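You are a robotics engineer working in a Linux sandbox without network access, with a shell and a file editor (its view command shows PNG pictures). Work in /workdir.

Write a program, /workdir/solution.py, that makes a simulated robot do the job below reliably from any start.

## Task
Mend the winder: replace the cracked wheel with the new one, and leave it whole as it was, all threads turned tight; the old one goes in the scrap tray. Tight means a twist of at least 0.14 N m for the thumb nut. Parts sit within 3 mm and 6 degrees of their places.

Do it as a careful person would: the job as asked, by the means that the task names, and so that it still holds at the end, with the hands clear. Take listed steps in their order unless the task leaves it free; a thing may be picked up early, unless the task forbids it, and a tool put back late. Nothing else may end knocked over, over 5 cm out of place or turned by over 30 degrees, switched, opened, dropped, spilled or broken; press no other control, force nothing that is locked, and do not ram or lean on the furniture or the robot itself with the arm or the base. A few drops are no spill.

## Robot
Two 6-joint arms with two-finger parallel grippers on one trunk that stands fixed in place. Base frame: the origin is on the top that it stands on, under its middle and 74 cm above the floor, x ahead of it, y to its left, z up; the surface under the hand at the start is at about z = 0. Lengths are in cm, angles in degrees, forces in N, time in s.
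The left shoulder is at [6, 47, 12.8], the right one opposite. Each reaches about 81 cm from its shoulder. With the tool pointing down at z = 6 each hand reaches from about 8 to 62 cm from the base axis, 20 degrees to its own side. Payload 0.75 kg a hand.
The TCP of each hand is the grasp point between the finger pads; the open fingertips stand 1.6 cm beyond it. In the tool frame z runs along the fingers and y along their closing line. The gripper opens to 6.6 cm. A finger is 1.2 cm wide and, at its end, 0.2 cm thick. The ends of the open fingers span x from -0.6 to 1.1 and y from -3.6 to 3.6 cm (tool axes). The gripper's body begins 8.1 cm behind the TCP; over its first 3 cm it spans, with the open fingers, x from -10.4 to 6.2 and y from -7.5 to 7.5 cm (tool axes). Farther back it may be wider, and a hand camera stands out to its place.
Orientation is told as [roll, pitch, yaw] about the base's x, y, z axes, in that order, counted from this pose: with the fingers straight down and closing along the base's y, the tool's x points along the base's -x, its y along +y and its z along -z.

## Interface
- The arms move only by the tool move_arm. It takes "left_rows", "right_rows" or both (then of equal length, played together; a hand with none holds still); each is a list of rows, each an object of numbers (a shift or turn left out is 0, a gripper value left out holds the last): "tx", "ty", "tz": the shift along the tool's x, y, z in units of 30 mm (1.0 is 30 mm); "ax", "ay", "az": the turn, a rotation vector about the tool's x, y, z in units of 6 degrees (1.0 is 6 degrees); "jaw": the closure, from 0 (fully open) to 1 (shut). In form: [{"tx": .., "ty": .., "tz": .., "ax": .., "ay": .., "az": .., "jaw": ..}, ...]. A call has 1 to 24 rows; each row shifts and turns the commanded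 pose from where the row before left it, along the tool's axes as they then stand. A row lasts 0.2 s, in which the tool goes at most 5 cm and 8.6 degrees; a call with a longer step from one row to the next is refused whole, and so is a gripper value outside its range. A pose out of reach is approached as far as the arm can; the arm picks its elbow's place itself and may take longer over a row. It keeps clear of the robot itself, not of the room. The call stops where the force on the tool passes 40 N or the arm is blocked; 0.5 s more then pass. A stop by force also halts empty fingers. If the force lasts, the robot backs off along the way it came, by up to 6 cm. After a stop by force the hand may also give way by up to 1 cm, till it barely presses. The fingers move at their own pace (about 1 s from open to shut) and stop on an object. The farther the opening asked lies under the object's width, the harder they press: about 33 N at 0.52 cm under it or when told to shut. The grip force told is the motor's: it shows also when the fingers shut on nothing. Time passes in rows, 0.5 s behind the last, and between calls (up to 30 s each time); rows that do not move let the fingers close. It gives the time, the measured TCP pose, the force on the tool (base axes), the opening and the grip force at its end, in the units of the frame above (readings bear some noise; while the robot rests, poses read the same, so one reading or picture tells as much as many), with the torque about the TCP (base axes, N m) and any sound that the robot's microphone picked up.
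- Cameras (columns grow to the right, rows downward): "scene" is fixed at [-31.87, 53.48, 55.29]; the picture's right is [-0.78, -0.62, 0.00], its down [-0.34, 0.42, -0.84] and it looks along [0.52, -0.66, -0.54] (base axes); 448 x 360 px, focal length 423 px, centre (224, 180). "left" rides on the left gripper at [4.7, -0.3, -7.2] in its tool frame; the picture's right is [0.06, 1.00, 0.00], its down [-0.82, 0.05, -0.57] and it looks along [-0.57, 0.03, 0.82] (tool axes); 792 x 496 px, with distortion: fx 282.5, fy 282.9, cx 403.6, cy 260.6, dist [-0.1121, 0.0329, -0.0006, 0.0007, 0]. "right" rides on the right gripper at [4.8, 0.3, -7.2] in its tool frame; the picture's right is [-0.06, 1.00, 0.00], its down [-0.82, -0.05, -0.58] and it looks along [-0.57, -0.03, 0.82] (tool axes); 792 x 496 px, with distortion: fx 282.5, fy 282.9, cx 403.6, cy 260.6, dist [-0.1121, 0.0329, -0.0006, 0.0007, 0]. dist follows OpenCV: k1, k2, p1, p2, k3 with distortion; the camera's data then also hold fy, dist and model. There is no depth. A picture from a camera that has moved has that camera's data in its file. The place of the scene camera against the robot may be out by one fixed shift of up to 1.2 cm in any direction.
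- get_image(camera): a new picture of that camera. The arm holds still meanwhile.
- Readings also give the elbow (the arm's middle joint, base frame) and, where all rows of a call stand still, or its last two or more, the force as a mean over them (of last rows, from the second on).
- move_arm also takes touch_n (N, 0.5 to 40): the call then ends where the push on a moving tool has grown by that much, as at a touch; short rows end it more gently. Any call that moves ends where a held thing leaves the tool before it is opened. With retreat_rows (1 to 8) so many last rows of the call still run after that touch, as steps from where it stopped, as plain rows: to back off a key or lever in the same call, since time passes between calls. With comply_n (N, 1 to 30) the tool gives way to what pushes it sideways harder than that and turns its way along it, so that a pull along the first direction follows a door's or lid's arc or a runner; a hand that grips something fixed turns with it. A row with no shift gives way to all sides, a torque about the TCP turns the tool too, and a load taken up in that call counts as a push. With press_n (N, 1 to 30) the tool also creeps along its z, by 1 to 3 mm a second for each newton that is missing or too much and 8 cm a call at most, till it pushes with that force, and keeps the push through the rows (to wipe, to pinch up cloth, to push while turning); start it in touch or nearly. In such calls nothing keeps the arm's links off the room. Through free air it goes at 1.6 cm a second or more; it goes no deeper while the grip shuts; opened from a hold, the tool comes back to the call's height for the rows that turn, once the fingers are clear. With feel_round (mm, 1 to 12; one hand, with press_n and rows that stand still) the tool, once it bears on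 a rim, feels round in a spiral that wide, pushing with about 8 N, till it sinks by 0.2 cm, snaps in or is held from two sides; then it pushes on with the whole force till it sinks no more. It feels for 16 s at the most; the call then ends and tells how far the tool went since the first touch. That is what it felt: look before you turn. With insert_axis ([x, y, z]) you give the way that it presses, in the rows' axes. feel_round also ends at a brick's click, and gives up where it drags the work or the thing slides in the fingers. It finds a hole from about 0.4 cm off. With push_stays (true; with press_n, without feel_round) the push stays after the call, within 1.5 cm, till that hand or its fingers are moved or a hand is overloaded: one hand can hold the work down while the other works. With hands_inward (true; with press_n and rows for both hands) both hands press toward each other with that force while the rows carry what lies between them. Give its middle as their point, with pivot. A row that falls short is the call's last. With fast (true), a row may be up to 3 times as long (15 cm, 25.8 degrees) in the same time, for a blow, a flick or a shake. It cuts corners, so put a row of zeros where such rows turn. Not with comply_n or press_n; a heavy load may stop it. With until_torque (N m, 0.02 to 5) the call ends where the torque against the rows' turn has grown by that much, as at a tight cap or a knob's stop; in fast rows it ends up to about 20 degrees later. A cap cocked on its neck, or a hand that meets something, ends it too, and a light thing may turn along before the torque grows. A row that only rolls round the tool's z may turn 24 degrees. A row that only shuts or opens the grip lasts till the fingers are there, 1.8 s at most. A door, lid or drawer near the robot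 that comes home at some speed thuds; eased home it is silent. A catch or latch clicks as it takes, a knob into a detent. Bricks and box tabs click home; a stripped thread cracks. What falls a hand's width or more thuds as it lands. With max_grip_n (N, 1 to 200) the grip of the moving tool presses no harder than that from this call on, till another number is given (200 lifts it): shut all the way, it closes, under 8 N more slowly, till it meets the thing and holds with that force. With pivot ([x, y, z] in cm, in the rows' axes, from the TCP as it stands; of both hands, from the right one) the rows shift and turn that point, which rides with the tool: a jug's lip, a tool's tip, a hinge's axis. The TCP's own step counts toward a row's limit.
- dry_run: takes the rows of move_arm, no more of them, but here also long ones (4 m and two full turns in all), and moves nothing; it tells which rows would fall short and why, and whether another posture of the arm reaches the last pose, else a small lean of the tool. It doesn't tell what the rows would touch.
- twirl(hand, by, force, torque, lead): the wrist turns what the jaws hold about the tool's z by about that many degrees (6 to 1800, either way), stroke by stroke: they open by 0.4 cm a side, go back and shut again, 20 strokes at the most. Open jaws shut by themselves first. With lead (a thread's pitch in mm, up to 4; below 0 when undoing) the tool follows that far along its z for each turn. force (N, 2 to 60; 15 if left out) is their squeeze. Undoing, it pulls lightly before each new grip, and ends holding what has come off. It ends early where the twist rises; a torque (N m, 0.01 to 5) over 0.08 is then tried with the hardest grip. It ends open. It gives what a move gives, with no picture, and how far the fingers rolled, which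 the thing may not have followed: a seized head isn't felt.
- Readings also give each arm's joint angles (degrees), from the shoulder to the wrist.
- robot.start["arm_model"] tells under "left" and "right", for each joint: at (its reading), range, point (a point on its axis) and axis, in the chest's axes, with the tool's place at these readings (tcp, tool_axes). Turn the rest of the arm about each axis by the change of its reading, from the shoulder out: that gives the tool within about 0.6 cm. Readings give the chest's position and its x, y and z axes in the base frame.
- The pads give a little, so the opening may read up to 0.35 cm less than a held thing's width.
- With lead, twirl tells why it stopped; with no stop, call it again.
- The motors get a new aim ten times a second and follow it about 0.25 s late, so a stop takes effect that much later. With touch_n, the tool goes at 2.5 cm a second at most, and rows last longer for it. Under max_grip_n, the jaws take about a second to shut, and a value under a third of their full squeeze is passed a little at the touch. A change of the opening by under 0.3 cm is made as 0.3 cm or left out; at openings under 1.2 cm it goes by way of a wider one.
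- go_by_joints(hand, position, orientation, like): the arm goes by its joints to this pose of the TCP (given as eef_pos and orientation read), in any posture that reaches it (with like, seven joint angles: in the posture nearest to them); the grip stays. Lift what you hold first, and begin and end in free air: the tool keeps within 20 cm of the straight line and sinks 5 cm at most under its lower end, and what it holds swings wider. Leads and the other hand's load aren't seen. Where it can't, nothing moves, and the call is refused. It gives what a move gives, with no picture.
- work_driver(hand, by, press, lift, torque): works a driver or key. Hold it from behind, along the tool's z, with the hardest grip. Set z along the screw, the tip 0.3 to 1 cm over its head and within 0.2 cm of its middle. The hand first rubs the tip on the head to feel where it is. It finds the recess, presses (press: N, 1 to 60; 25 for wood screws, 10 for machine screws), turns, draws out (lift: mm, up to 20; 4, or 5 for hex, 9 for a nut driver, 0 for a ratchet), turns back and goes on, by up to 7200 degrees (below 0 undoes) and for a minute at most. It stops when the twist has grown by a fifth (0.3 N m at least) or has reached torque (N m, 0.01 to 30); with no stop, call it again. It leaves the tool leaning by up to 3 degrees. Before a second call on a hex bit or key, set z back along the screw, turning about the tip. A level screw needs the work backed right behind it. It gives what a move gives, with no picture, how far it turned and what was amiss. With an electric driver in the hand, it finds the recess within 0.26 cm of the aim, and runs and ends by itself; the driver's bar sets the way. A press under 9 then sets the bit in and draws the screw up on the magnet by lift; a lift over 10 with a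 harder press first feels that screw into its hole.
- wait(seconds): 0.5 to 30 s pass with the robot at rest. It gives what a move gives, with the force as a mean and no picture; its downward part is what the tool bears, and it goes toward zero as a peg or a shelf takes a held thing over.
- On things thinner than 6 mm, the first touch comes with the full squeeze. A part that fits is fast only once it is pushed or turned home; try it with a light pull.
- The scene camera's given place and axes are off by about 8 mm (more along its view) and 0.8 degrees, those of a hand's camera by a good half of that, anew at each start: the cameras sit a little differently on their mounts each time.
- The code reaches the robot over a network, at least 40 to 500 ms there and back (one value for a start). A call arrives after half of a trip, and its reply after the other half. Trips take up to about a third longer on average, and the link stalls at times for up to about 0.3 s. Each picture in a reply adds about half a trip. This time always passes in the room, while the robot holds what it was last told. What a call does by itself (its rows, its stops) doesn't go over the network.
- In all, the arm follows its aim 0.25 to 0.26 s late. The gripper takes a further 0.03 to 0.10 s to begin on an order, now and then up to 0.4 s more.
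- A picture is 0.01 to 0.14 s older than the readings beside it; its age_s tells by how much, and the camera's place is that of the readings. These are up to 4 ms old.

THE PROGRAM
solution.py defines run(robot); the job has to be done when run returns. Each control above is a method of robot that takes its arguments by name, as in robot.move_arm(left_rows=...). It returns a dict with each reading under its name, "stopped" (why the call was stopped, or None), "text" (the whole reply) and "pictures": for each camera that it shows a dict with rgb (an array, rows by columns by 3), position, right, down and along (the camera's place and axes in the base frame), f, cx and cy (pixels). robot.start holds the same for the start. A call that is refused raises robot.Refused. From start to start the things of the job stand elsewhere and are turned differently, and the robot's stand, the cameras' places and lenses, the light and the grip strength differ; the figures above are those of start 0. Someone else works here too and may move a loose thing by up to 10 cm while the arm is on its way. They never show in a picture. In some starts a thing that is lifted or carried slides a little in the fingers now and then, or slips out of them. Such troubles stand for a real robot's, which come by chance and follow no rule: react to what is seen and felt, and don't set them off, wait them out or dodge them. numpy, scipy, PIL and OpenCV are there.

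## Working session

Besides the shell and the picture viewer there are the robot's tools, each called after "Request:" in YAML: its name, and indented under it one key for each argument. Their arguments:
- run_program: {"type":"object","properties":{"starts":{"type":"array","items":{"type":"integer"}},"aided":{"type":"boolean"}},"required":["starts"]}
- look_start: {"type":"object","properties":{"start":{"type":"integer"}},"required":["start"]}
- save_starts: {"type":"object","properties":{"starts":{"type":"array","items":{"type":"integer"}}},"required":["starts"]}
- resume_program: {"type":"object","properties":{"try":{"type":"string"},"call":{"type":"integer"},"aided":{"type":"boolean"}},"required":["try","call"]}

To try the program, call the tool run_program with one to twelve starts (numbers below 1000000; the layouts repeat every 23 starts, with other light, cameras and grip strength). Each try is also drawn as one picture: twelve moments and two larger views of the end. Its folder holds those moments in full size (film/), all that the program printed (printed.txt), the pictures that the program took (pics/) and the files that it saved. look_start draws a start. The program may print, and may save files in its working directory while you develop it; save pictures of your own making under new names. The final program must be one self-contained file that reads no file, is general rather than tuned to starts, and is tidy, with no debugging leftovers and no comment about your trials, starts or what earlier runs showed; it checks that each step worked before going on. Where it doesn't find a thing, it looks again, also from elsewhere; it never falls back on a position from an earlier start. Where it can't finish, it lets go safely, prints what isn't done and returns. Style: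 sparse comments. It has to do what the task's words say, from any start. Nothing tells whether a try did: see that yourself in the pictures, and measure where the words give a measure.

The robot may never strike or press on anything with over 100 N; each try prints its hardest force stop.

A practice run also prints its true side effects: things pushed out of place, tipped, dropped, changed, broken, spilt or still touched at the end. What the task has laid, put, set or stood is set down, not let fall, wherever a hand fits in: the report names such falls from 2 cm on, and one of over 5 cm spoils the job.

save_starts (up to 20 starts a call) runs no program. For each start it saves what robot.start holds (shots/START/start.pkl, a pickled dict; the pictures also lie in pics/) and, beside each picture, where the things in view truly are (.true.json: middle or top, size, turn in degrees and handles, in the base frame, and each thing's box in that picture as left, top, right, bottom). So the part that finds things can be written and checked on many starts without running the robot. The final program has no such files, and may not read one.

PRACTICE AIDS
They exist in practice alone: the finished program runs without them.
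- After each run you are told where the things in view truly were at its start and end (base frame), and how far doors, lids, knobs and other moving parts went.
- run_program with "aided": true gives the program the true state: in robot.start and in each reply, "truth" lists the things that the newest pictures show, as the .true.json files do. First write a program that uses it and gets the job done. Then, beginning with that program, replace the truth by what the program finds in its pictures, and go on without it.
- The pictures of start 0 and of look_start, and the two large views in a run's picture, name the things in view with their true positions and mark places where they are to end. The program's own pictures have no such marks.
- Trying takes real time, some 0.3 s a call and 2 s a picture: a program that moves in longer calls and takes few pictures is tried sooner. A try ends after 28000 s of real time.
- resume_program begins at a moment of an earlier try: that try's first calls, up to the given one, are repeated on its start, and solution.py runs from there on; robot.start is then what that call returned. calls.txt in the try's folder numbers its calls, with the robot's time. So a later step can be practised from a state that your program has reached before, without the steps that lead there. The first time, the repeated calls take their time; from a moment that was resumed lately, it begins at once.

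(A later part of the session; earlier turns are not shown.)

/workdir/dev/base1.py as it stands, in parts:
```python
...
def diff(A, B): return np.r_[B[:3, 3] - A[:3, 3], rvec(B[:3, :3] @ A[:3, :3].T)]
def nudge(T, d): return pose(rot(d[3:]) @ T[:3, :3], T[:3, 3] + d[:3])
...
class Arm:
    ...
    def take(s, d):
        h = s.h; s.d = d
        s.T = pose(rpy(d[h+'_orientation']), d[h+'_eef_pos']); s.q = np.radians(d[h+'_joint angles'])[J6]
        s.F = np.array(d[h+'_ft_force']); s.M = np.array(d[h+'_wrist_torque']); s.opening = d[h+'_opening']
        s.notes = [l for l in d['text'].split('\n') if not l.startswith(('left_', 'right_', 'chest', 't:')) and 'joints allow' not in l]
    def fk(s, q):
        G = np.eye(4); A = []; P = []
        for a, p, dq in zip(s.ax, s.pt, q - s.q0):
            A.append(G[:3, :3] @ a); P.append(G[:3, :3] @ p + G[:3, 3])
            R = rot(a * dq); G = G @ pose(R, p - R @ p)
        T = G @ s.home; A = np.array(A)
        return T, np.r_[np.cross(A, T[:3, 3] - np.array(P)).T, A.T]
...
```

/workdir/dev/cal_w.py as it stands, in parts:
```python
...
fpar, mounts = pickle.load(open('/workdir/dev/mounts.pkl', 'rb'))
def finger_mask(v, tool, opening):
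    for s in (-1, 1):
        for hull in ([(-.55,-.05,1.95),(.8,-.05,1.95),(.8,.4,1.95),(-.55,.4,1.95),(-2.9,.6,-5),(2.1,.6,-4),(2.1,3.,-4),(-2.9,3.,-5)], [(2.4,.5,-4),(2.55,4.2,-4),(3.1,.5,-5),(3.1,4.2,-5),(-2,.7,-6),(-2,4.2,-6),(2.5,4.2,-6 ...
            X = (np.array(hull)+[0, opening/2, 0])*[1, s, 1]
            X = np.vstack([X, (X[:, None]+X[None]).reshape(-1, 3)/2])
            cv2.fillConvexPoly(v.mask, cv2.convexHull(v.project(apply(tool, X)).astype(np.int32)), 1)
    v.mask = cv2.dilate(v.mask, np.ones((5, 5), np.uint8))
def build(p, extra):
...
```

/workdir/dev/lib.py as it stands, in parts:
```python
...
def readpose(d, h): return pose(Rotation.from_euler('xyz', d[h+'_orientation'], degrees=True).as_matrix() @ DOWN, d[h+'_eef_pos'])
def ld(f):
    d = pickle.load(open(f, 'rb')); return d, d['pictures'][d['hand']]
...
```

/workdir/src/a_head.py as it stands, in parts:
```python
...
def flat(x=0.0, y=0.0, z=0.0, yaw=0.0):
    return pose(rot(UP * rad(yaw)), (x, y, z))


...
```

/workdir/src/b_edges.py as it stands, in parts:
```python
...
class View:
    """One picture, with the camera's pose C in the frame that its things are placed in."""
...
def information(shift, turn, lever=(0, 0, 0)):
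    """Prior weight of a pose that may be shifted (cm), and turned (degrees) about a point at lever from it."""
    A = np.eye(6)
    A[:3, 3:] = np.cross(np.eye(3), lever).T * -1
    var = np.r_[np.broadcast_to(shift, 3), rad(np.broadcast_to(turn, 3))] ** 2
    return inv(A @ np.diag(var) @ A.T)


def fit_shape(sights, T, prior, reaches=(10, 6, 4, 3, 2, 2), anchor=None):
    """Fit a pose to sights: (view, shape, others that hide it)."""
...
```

```bash
cd /workdir; grep -h STOP runs/011_*/log.txt | cut -c1-200; paste <(grep step runs/011_start2/log.txt | cut -d']' -f1) <(grep step runs/011_start8/log.txt| cut -d']' -f1)
cat > dev/cal_k.py <<'EOF'
exec(open('/workdir/dev/cal_w.py').read().split("if __name__")[0])
par, _ = pickle.load(open('/workdir/dev/wobs.pkl', 'rb'))
src = open('/workdir/dev/base1.py').read(); ns = {}; os.chdir('/tmp'); exec(src, ns)
for st in (2, 8):
    class Rb: start = pickle.load(open(f'/workdir/shots/{st}/start.pkl', 'rb'))
    A = ns['Arm'](Rb, 'right'); h = 'right'; e = np.zeros(6)
    t = [t for t in ld(f'/workdir/runs/011_start{st}/k00.pkl')[0]['truth'] if t['name'] == 'thumb nut'][0]; W0 = flat(*t['centre'][:2], 0, t['yaw'])
    for k in range(13):
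        d, c = ld(f'/workdir/runs/011_start{st}/k{k:02d}.pkl'); tool = readpose(d['read'], h); t2 = nudge(tool, e)
        v = View(c, t2@mounts[st, h]); finger_mask(v, t2, 6.6)
        P = information(1., 4., tool[:3, 3]-W0[:3, 3]); S = build(par, 0)
        f = max([fit_shape([(v, S, [])], nudge(W0, np.array([a, b, 0, 0, 0, 0])), P, (20, 14, 10, 6, 4, 3, 2), W0) for a in (-.7, 0, .7) for b in (-.7, 0, .7)], key=lambda f: f.count)
        e = diff(tool, W0@inv(f.T)@t2); A.take(d['read']); F, J = A.fk(A.q)
        print(st, k, round(f.support, 2), e[:3].round(2), deg(e[3:]).round(1), 'dq', deg(np.linalg.solve(J, e)).round(1), 'q', deg(A.q).round(0), 'fk', diff(F, tool)[:3].round(2))
EOF
python3 dev/cal_k.py
```

```text
step 0.2 [-0.19  0.07  0.23 -0.17 -0.14 -0.29	step 0.2 [-0.12  0.04  0.21 -0.14 -0.22 -0.43
step 0.4 [-0.25  0.3   0.66  0.02  0.3  -0.49	step 0.4 [-0.02 -0.05 -0.11 -0.05 -0.56 -0.54
step 0.6 [-0.22  0.06  0.39 -0.15 -0.02 -0.65	step 0.6 [ 0.05  0.51  0.13 -0.21 -0.22 -0.47
step 0.8 [-0.28  0.19  0.47  0.03  0.17 -0.85	step 0.8 [ 0.12  0.33  0.01 -0.38 -0.46 -0.4 
step 1.0 [-0.09  0.17  0.45 -0.2   0.06 -0.75	step 1.0 [ 0.02  0.52  0.03 -0.29 -0.42 -0.62
step 1.2 [-0.2   0.23  0.56 -0.08  0.23 -0.78	step 1.2 [ 0.08  0.41 -0.15 -0.49 -0.68 -0.56
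step 1.4 [-0.07  0.18  0.57 -0.28  0.09 -0.75	step 1.4 [-0.01  0.64  0.25 -0.4  -0.31 -0.77
step 1.2 [ 0.13  0.4   0.81 -0.08  0.31 -0.55	step 1.2 [ 0.21  0.82  0.44 -0.2  -0.1  -0.54
step 1.0 [ 0.3   0.6   0.97  0.09  0.25 -0.38	step 1.0 [ 0.43  1.05  0.7  -0.07 -0.62 -0.32
step 0.8 [ 0.41  0.81  1.16 -0.12  0.41 -0.25	step 0.8 [ 0.4   1.3   1.    0.22 -0.34 -0.36
step 0.6 [ 0.48  1.03  1.4  -0.05  0.68 -0.16	step 0.6 [ 0.47  1.42  1.02  0.29 -0.5  -0.29
step 0.4 [ 0.44  1.18  1.42  0.12  0.53 -0.1 	step 0.4 [ 0.7   1.65  1.26 -0.04 -0.25 -0.02
step 0.2 [ 0.33  1.37  1.43  0.19  0.62 -0.2 	step 0.2 [ 0.57  1.8   1.21  0.12 -0.16 -0.15
step 0.0 [ 0.42  1.62  1.35 -0.02  0.46 -0.08	step 0.0 [ 0.62  2.05  1.34  0.29  0.02 -0.1 
step -0.2 [ 0.41  1.79  1.52 -0.14  0.66 -0.16	step -0.2 [ 0.75  1.88  0.71  0.01 -0.41  0.16
step -0.4 [ 0.33  1.72  1.42  0.05  0.52 -0.24	step -0.4 [ 0.66  1.9   0.62  0.24 -0.4   0.07
step -0.6 [ 0.35  1.94  1.67  0.25  0.75 -0.12	step -0.6 [ 0.59  2.01  0.89  0.41 -0.27  0.11
step -0.8 [ 0.57  1.77  1.53 -0.25  0.54  0.05	step -0.8 [ 0.59  2.06  0.97  0.16 -0.29  0.24
step -0.6 [ 0.33  1.53  1.29 -0.23  0.3  -0.21	step -0.6 [ 0.34  1.76  0.71  0.02 -0.64 -0.01
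step -0.4 [ 0.12  1.32  0.98 -0.43  0.   -0.41	step -0.4 [ 0.14  1.55  0.31 -0.18 -1.04 -0.22
step -0.2 [-0.09  1.14  0.83 -0.18  0.08 -0.56	step -0.2 [-0.06  1.28 -0.04 -0.02 -0.77 -0.44
step -0.0 [-0.09  0.89  0.63 -0.38 -0.07 -0.66	step -0.0 [ 0.08  1.13 -0.08 -0.19 -0.96 -0.3 
step 0.2 [ 0.06  0.74  0.61 -0.51  0.3  -0.61	step 0.2 [ 0.32  0.88  0.52 -0.35 -0.08 -0.17
step 0.4 [-0.14  0.5   0.55 -0.27  0.22 -0.75	step 0.4 [ 0.11  0.73  0.38 -0.11 -0.65 -0.4 
step 0.6 [-0.06  0.29  0.55 -0.37  0.25 -0.78	step 0.6 [ 0.02  0.56  0.21  0.01 -0.54 -0.52
step 0.8 [-0.01  0.34  0.7  -0.35  0.44 -0.74	step 0.8 [ 0.12  0.4  -0.05 -0.22 -0.75 -0.42
step 1.0 [-0.05  0.47  0.87 -0.39  0.44 -0.79	step 1.0 [-0.01  0.59  0.21 -0.13 -0.46 -0.66
2 0 0.93 [-0.34 -0.04 -0.  ] [ 0.8  1.8 -1.8] dq [-0.4 -0.5  0.9  2.  -0.7  1.2] q [ 74.  30.  67.   0.  83. -16.] fk [-0.01  0.01 -0.02]
2 1 0.92 [-0.38  0.06  0.24] [ 0.8  2.1 -1.9] dq [-0.5 -0.6  0.9  2.4 -0.6  1. ] q [ 69.  34.  62.  13.  90. -22.] fk [-0.02 -0.03 -0.02]
2 2 0.92 [-0.3   0.12  0.37] [ 0.7  2.  -1.6] dq [-0.5 -0.5  0.9  2.4 -0.5  0.8] q [ 64.  39.  56.  26.  98. -25.] fk [ 0.02 -0.   -0.02]
2 3 0.88 [-0.17 -0.03  0.12] [ 0.7  1.9 -2.3] dq [-0.4 -0.4  0.5  1.7 -0.3  1.5] q [ 72.  19.  89.   8.  55. -22.] fk [-0.06 -0.02 -0.07]
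2 4 0.95 [-0.34 -0.07 -0.05] [ 0.6  1.7 -1.4] dq [-0.4 -0.6  1.2  2.1 -0.6  1.2] q [ 75.  44.  44.  -4. 107. -16.] fk [-0.04 -0.01 -0.06]
2 5 0.94 [-0.55 -0.02  0.04] [ 0.7  1.6 -1.3] dq [-0.1 -0.6  0.8  1.8 -0.4  1.4] q [ 74.  25.  58.  -0.  98. -16.] fk [-0.02  0.03 -0.03]
2 6 0.83 [-0.48 -0.02  0.08] [ 0.6  1.8 -2.2] dq [-0.3 -0.3  0.3  2.   0.1  1.4] q [ 70.   8.  98.  -0.  75. -20.] fk [-0.03  0.03 -0.02]
2 7 0.85 [-0.52 -0.14  0.32] [ 0.8  1.6 -2.3] dq [-0.4 -0.8  0.2  1.9  0.6  1.2] q [ 63.  -9. 117.  -0.  72. -27.] fk [-0.05  0.03 -0.01]
2 8 0.72 [-0.26  0.01  0.48] [ 0.7  1.4 -2.6] dq [-0.8 -0.8  0.3  1.9  0.5  1. ] q [ 53.   1. 118.  16.  73. -44.] fk [0.03 0.02 0.03]
2 9 0.73 [-0.39  0.02  0.47] [ 1.1  1.2 -2.1] dq [-0.5 -0.7 -0.1  1.7  0.7  1.3] q [ 48.  -6. 107.   1.  79. -52.] fk [-0.05 -0.   -0.02]
2 10 0.81 [-0.59  0.09  0.15] [ 0.7  1.9 -2.6] dq [-0.3 -0.5  0.5  2.3 -0.2  1.6] q [ 69.  -8. 116.   9.  75.  -4.] fk [ 0.02  0.03 -0.02]
2 11 0.81 [-0.35  0.02  0.06] [ 1.1  1.7 -1.8] dq [-0.4 -0.5  0.7  2.  -0.5  1.1] q [ 67.  25.  71.   0.  84. -63.] fk [ 0.01 -0.01 -0.06]
2 12 0.91 [-0.38 -0.04  0.01] [ 0.7  1.9 -2. ] dq [-0.4 -0.5  0.7  2.1 -0.4  1.3] q [ 74.  30.  67.  -0.  83. -16.] fk [-0.01  0.01 -0.05]
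8 0 0.93 [ 0.35  0.24 -0.09] [-1.5 -3.9  1.5] dq [ 1.4  1.  -1.6 -4.2  0.9  0.3] q [ 74.  30.  66.  -0.  83. -16.] fk [ 0.01  0.   -0.01]
8 1 0.92 [ 0.28  0.07 -0.38] [-1.8 -3.7  1.6] dq [ 1.3  1.  -1.6 -4.1  0.9  0.4] q [ 69.  34.  62.  13.  90. -21.] fk [0.04 0.01 0.03]
8 2 0.89 [ 0.12 -0.02 -0.68] [-2.1 -3.5  1.8] dq [ 1.3  1.1 -1.9 -4.   1.   0.5] q [ 64.  39.  56.  26.  98. -25.] fk [-0.   -0.01 -0.01]
8 3 0.87 [ 0.13  0.21 -0.27] [-1.7 -3.8  2.4] dq [ 1.4  0.9 -1.3 -4.5  0.8  0.4] q [ 72.  19.  89.   7.  54. -22.] fk [-0.01  0.03 -0.01]
8 4 0.93 [0.31 0.26 0.05] [-1.4 -4.   0.8] dq [ 1.3  1.5 -2.5 -4.2  1.4  0.3] q [ 75.  44.  45.  -4. 106. -16.] fk [ 0.01 -0.03  0.05]
8 5 0.92 [ 0.39  0.18 -0.06] [-1.4 -3.9  0.6] dq [ 1.3  0.9 -1.3 -4.1  0.6  0.3] q [ 74.  25.  58.  -1.  98. -16.] fk [-0.03  0.03  0.03]
8 6 0.8 [ 0.55  0.17 -0.07] [-1.7 -3.6  2.2] dq [ 1.4  0.9 -1.1 -4.1  0.6  0.2] q [ 70.   8.  98.  -1.  75. -19.] fk [ 0.02 -0.04  0.04]
8 7 0.8 [ 0.72  0.01 -0.04] [-1.9 -3.2  2.5] dq [ 1.3  0.8 -0.7 -3.9  0.2  0. ] q [ 64.  -9. 118.  -1.  72. -26.] fk [-0.02  0.01 -0.03]
8 8 0.79 [ 0.41 -0.31 -0.28] [-2.7 -2.4  3.3] dq [ 1.5  0.9 -1.2 -4.1  0.8  0.4] q [ 52.   1. 118.  16.  73. -44.] fk [0.   0.04 0.02]
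8 9 0.72 [ 0.55 -0.19  0.05] [-3.  -3.   1.8] dq [ 1.7  0.6 -0.7 -4.3  0.5  0.7] q [ 49.  -6. 108.   0.  79. -51.] fk [-0.01 -0.01  0.  ]
8 10 0.81 [ 0.65 -0.01 -0.24] [-1.7 -3.6  2.3] dq [ 1.5  0.8 -0.8 -4.1  0.2  0.5] q [ 69.  -8. 117.   9.  75.  -4.] fk [ 0.01  0.01 -0.01]
8 11 0.82 [ 0.38  0.17 -0.03] [-1.9 -3.8  1.4] dq [ 1.4  0.9 -1.3 -4.3  0.7  0.5] q [ 67.  25.  71.  -0.  84. -63.] fk [-0.01  0.04  0.01]
8 12 0.92 [ 0.37  0.27 -0.09] [-1.5 -3.9  1.5] dq [ 1.3  1.1 -1.6 -4.2  0.9  0.3] q [ 74.  30.  67.  -1.  83. -16.] fk [ 0.01 -0.02  0.03]
```

```bash
cd /workdir && ls -la . src dev runs && cat src/a_head.py src/b_edges.py
```

```text
.:
total 44
drwxr-xr-x  8 agent agent 4096 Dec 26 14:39 .
drwxr-xr-x 22 root  root  4096 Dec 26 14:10 ..
drwxr-xr-x  2 agent agent 4096 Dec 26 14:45 dev
drwxr-xr-x  2 agent agent 4096 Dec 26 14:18 pics
drwxr-xr-x 17 agent agent 4096 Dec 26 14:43 runs
drwxr-xr-x 28 agent agent 4096 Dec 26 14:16 shots
-rw-r--r--  1 agent agent 4644 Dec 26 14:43 solution.py
drwxr-xr-x  2 agent agent 4096 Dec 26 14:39 src
drwxr-xr-x  3 agent agent 4096 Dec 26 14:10 start0

dev:
total 248
drwxr-xr-x 2 agent agent   4096 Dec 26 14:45 .
drwxr-xr-x 8 agent agent   4096 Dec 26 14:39 ..
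-rw-r--r-- 1 agent agent   2309 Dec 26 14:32 ba0.py
-rw-r--r-- 1 agent agent   1758 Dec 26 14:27 base0.py
-rw-r--r-- 1 agent agent   3465 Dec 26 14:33 base1.py
-rw-r--r-- 1 agent agent   3076 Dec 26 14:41 cal_f.py
-rw-r--r-- 1 agent agent   1234 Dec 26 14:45 cal_k.py
-rw-r--r-- 1 agent agent   3644 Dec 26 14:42 cal_w.py
-rw-r--r-- 1 agent agent   1228 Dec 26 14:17 e1.py
-rw-r--r-- 1 agent agent    994 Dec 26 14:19 e2.py
-rw-r--r-- 1 agent agent    847 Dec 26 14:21 e3.py
-rw-r--r-- 1 agent agent   1025 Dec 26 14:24 e4.py
-rw-r--r-- 1 agent agent   1753 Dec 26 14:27 e5.py
-rw-r--r-- 1 agent agent    929 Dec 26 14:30 e6.py
-rw-r--r-- 1 agent agent   1608 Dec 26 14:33 e7.py
-rw-r--r-- 1 agent agent   1179 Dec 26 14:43 e8.py
-rw-r--r-- 1 agent agent    128 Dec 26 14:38 ld.py
-rw-r--r-- 1 agent agent   3454 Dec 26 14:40 lib.py
-rw-r--r-- 1 agent agent    979 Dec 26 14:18 mont.py
-rw-r--r-- 1 agent agent   9098 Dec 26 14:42 mounts.pkl
-rw-r--r-- 1 agent agent 161949 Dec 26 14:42 wobs.pkl

runs:
total 68
drwxr-xr-x 17 agent agent 4096 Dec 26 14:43 .
drwxr-xr-x  8 agent agent 4096 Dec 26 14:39 ..
drwxr-xr-x  3 agent agent 4096 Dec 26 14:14 002_start1
drwxr-xr-x  4 agent agent 4096 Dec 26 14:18 004_start0
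drwxr-xr-x  4 agent agent 4096 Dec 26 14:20 005_start0
drwxr-xr-x  4 agent agent 4096 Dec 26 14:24 006_start0
drwxr-xr-x  4 agent agent 4096 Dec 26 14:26 007_start0
drwxr-xr-x  4 agent agent 4096 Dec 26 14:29 008_start0
drwxr-xr-x  4 agent agent 4096 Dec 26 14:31 009_start0
drwxr-xr-x  4 agent agent 4096 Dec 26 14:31 009_start4
drwxr-xr-x  4 agent agent 4096 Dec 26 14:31 009_start9
drwxr-xr-x  4 agent agent 4096 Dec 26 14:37 010_start0
drwxr-xr-x  4 agent agent 4096 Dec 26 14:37 010_start19
drwxr-xr-x  4 agent agent 4096 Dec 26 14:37 010_start2
drwxr-xr-x  4 agent agent 4096 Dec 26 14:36 010_start8
drwxr-xr-x  4 agent agent 4096 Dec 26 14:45 011_start2
drwxr-xr-x  4 agent agent 4096 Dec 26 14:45 011_start8

src:
total 24
drwxr-xr-x 2 agent agent 4096 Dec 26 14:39 .
drwxr-xr-x 8 agent agent 4096 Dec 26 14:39 ..
-rw-r--r-- 1 agent agent 1124 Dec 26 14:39 a_head.py
-rw-r--r-- 1 agent agent 9381 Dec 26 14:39 b_edges.py
"""Replace the bobbin winder's cracked wheel, guided by the hand cameras."""
import cv2
import numpy as np
from scipy.spatial.transform import Rotation

rad, deg, norm, inv = np.radians, np.degrees, np.linalg.norm, np.linalg.inv
DOWN = np.diag([-1.0, 1.0, -1.0])
UP = np.array([0.0, 0.0, 1.0])


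def rot(v):
    return Rotation.from_rotvec(v).as_matrix()


def rvec(R):
    return Rotation.from_matrix(R).as_rotvec()


def pose(R=np.eye(3), p=(0, 0, 0)):
    T = np.eye(4)
    T[:3, :3], T[:3, 3] = R, p
    return T


def flat(x=0.0, y=0.0, z=0.0, yaw=0.0):
    return pose(rot(UP * rad(yaw)), (x, y, z))


def yaw_of(T):
    return deg(np.arctan2(T[1, 0], T[0, 0]))


def tilt_of(T):
    return deg(np.arccos(np.clip(T[2, 2], -1, 1)))


def wrap(angle, period=360):
    return (angle + period / 2) % period - period / 2


def apply(T, X):
    return np.asarray(X, float) @ T[:3, :3].T + T[:3, 3]


def diff(A, B):
    return np.r_[B[:3, 3] - A[:3, 3], rvec(B[:3, :3] @ A[:3, :3].T)]


def nudge(T, d):
    return pose(rot(d[3:]) @ T[:3, :3], T[:3, 3] + d[:3])


def shifted(T, d):
    return pose(T[:3, :3], T[:3, 3] + d)


# ---------------------------------------------------------------- edge models

# Expected change of log colour on crossing an edge outward; ANY takes either sign.
ANY = (0.0, 0.0, 0.0)
GREEN = (0.9, -0.9, 0.0)
YELLOW = (-0.7, 0.0, 0.7)
RED = (-0.8, 0.8, 0.0)
DARK = (0.33, 0.33, 0.33)
LIGHT = (-0.33, -0.33, -0.33)


def circle(r, x=0.0, y=0.0, n=40):
    a = (np.arange(n) + 0.5) * 2 * np.pi / n
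    out = np.c_[np.cos(a), np.sin(a)]
    return out * r + (x, y), out


def segment(a, b, n):
    a, b = np.array(a, float), np.array(b, float)
    d = (b - a) / norm(b - a)
    return a + np.outer((np.arange(n) + 0.5) / n, b - a), np.tile([d[1], -d[0]], (n, 1))


def rectangle(x0, x1, y0, y1, r=0.0, counts=(20, 20)):
    parts = [segment((x0 + r, y0), (x1 - r, y0), counts[0]), segment((x1, y0 + r), (x1, y1 - r), counts[1]),
             segment((x1 - r, y1), (x0 + r, y1), counts[0]), segment((x0, y1 - r), (x0, y0 + r), counts[1])]
    if r:
        pts, out = circle(r, n=16)
        parts.append((pts + np.where(out > 0, (x1 - r, y1 - r), (x0 + r, y0 + r)), out))
    return np.vstack([p[0] for p in parts]), np.vstack([p[1] for p in parts])


class Shape:
    """Sampled edges of a rigid thing, and the simple solids with which it hides edges."""

    def __init__(self):
        self.P, self.out, self.along, self.colour = (np.zeros((0, 3)) for _ in range(4))
        self.side, self.tag = np.zeros(0), np.zeros(0, str)
        self.cylinders, self.boxes = [], []

    def add(self, P, out, along, colour, side=0, tag=''):
        n = len(P)
        self.P, self.out = np.vstack([self.P, P]), np.vstack([self.out, np.broadcast_to(out, (n, 3))])
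        self.along = np.vstack([self.along, np.broadcast_to(along, (n, 3))])
        self.colour = np.vstack([self.colour, np.tile(colour, (n, 1))])
        self.side, self.tag = np.r_[self.side, np.full(n, side)], np.r_[self.tag, np.full(n, tag)]

    def edge(self, outline, z, colour=ANY, side=0, tag=''):
        """side 1 or -1 keeps the edge only where its outward wall faces the camera, or faces away."""
        pts, out = outline
        out = np.c_[out, np.zeros(len(out))]
        self.add(np.c_[pts, np.full(len(pts), z)], out, np.cross(UP, out), colour, side, tag)

    def silhouette(self, outline, z0, z1, colour, tag=''):
        self.edge(outline, z0, colour, 1, tag)
        self.edge(outline, z1, colour, -1, tag)

    def hides(self, eye, X):
        """Which points X are hidden from eye; both in the shape's frame."""
        d = eye - X
        length = norm(d, axis=1)
        d = d / length[:, None]
        d = np.where(abs(d) < 1e-9, 1e-9, d)
        hidden = np.zeros(len(X), bool)
        for lo, hi in self.boxes:
            a, b = (lo - X) / d, (hi - X) / d
            enter, leave = np.minimum(a, b).max(1), np.maximum(a, b).min(1)
            hidden |= np.minimum(leave, length) > np.maximum(enter, 0.25)
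        for x, y, r, z0, z1 in self.cylinders:
            q = X[:, :2] - (x, y)
            a, b = (d[:, :2] ** 2).sum(1), (q * d[:, :2]).sum(1)
            root = b * b - a * ((q * q).sum(1) - r * r)
            s = np.sqrt(np.maximum(root, 0))
            u, v = (z0 - X[:, 2]) / d[:, 2], (z1 - X[:, 2]) / d[:, 2]
            enter, leave = np.maximum((-b - s) / a, np.minimum(u, v)), np.minimum((-b + s) / a, np.maximum(u, v))
            hidden |= (root > 0) & (np.minimum(leave, length) > np.maximum(enter, 0.25))
        return hidden


class View:
    """One picture, with the camera's pose C in the frame that its things are placed in."""

    def __init__(self, pic, C=None):
        self.rgb = np.ascontiguousarray(pic['rgb'])
        self.img = cv2.GaussianBlur(self.rgb.astype(np.float32), (0, 0), 0.7)
        self.height, self.width = self.rgb.shape[:2]
        self.f = np.array([pic['f'], pic.get('fy', pic['f'])], float)
        self.centre = np.array([pic['cx'], pic['cy']], float)
        self.dist = np.array(pic.get('dist', np.zeros(5)), float)
        given = pose(Rotation.from_matrix(np.c_[pic['right'], pic['down'], pic['along']]).as_matrix(), pic['position'])
        self.C = given if C is None else C
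        self.mask = np.zeros((self.height, self.width), np.uint8)

    def project(self, X):
        Y = (X - self.C[:3, 3]) @ self.C[:3, :3]
        depth = np.maximum(Y[..., 2], 0.2)
        x, y = np.clip(Y[..., 0] / depth, -2.5, 2.5), np.clip(Y[..., 1] / depth, -2.5, 2.5)
        k1, k2, p1, p2, k3 = self.dist
        r = x * x + y * y
        s = 1 + r * (k1 + r * (k2 + r * k3))
        uv = np.stack([x * s + 2 * p1 * x * y + p2 * (r + 2 * x * x), y * s + p1 * (r + 2 * y * y) + 2 * p2 * x * y], -1)
        return uv * self.f + self.centre

    def sample(self, image, uv, border=cv2.BORDER_REPLICATE):
        uv = uv.astype(np.float32)
        return cv2.remap(image, uv[..., 0], uv[..., 1], cv2.INTER_LINEAR, borderMode=border)

    def clear(self, uv, margin=3):
        ok = ((uv >= margin) & (uv < (self.width - 1 - margin, self.height - 1 - margin))).all(-1)
        ij = np.where(ok[..., None], uv, 0).round().astype(int)
        return ok & (self.mask[ij[..., 1], ij[..., 0]] == 0)

    def visible(self, shape, T, others=()):
        eye = apply(inv(T), self.C[:3, 3])
        facing = ((eye - shape.P) * shape.out).sum(1)
        ok = (shape.side * facing >= 0) & ~shape.hides(eye, shape.P)
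        X = apply(T, shape.P)
        for other, U in others:
            Ui = inv(U)
            ok &= ~other.hides(apply(Ui, self.C[:3, 3]), apply(Ui, X))
        return np.flatnonzero(ok & self.clear(self.project(X)))

    def normals(self, shape, T, index):
        P = shape.P[index]
        uv = self.project(apply(T, P))
        t = self.project(apply(T, P + 0.02 * shape.along[index])) - uv
        o = self.project(apply(T, P + 0.02 * shape.out[index])) - uv
        n = np.c_[t[:, 1], -t[:, 0]] / (norm(t, axis=1)[:, None] + 1e-9)
        return uv, n * np.where((n * o).sum(1) < 0, -1, 1)[:, None]

    def profiles(self, uv, n, colour, reach):
        """Edge strength and colour slope along each normal, at whole pixels from -reach to reach."""
        steps = np.arange(-reach - 3, reach + 4)
        line = uv[:, None] + n[:, None] * steps[None, :, None]
        t = np.c_[-n[:, 1], n[:, 0]][:, None]
        prof = sum(self.sample(self.img, line + k * t) for k in (-1.5, 0, 1.5)) / 3
        slope = (prof[:, 4:-2] - prof[:, 2:-4]) / 2
        level = (prof[:, :-6] + prof[:, 1:-5] + prof[:, 5:-1] + prof[:, 6:]) / 4 + 10
        g = slope / level
        signed = (g * colour[:, None]).sum(2)
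        strength = np.where(colour.any(1)[:, None], signed, norm(g, axis=2) * 0.58)
        return np.maximum(strength, 0), slope

    def find_edges(self, uv, n, colour, reach):
        """Offset of the likeliest edge along each normal, and a weight from 0 to 1."""
        strength, slope = self.profiles(uv, n, colour, reach + 1)
        steps = np.arange(-reach, reach + 1)
        mid = strength[:, 1:-1]
        peak = (mid >= strength[:, :-2]) & (mid >= strength[:, 2:])
        score = peak * mid / (mid + 0.06) * np.exp(-(steps / (reach + 0.5)) ** 2)
        k, rows = score.argmax(1) + 1, np.arange(len(uv))
        a, b, c = ((slope[rows, k + j] * slope[rows, k]).sum(1) for j in (-1, 0, 1))
        fine = np.clip((c - a) / (2 * np.maximum(2 * b - a - c, 1e-6)), -0.8, 0.8)
        weight = np.clip((strength[rows, k] - 0.012) / 0.035, 0, 1) * (score.max(1) > 0)
        return k - reach - 1 + fine, weight


class Fit:
    """A fitted pose T; support is the share of visible edge samples that found their edge."""

    def __init__(self, T, support=0.0, count=0, cov=np.eye(6)):
        self.T, self.support, self.count, self.cov = T, support, count, cov


def information(shift, turn, lever=(0, 0, 0)):
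    """Prior weight of a pose that may be shifted (cm), and turned (degrees) about a point at lever from it."""
    A = np.eye(6)
    A[:3, 3:] = np.cross(np.eye(3), lever).T * -1
    var = np.r_[np.broadcast_to(shift, 3), rad(np.broadcast_to(turn, 3))] ** 2
    return inv(A @ np.diag(var) @ A.T)


def fit_shape(sights, T, prior, reaches=(10, 6, 4, 3, 2, 2), anchor=None):
    """Fit a pose to sights: (view, shape, others that hide it)."""
    anchor = T if anchor is None else anchor
    H = prior
    for reach in reaches:
        found = []
        for view, shape, others in sights:
            index = view.visible(shape, T, others)
            if len(index):
                uv, n = view.normals(shape, T, index)
                offset, weight = view.find_edges(uv, n, shape.colour[index], reach)
                found.append((view, shape.P[index], uv + n * offset[:, None], n, weight))
        if not found:
            return Fit(T)
        weight = np.concatenate([f[4] for f in found])

        def misses(U):
            return np.concatenate([((v.project(apply(U, P)) - goal) * n).sum(1) for v, P, goal, n, _ in found])

        J = np.stack([(misses(nudge(T, e * 1e-4)) - misses(T)) / 1e-4 for e in np.eye(6)], 1)
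        for scale in (0.6, 0.4, 0.3):
            r = misses(T)
            w = 0.5 * weight / (1 + (r / (scale * reach)) ** 2) ** 2 / max(1, reach / 3) ** 2
            H = J.T @ (J * w[:, None]) + prior
            T = nudge(T, -np.linalg.solve(H, J.T @ (w * r) + prior @ diff(anchor, T)))
    good = weight * (abs(misses(T)) < 1.1)
    return Fit(T, good.mean(), good.sum(), inv(H))
```

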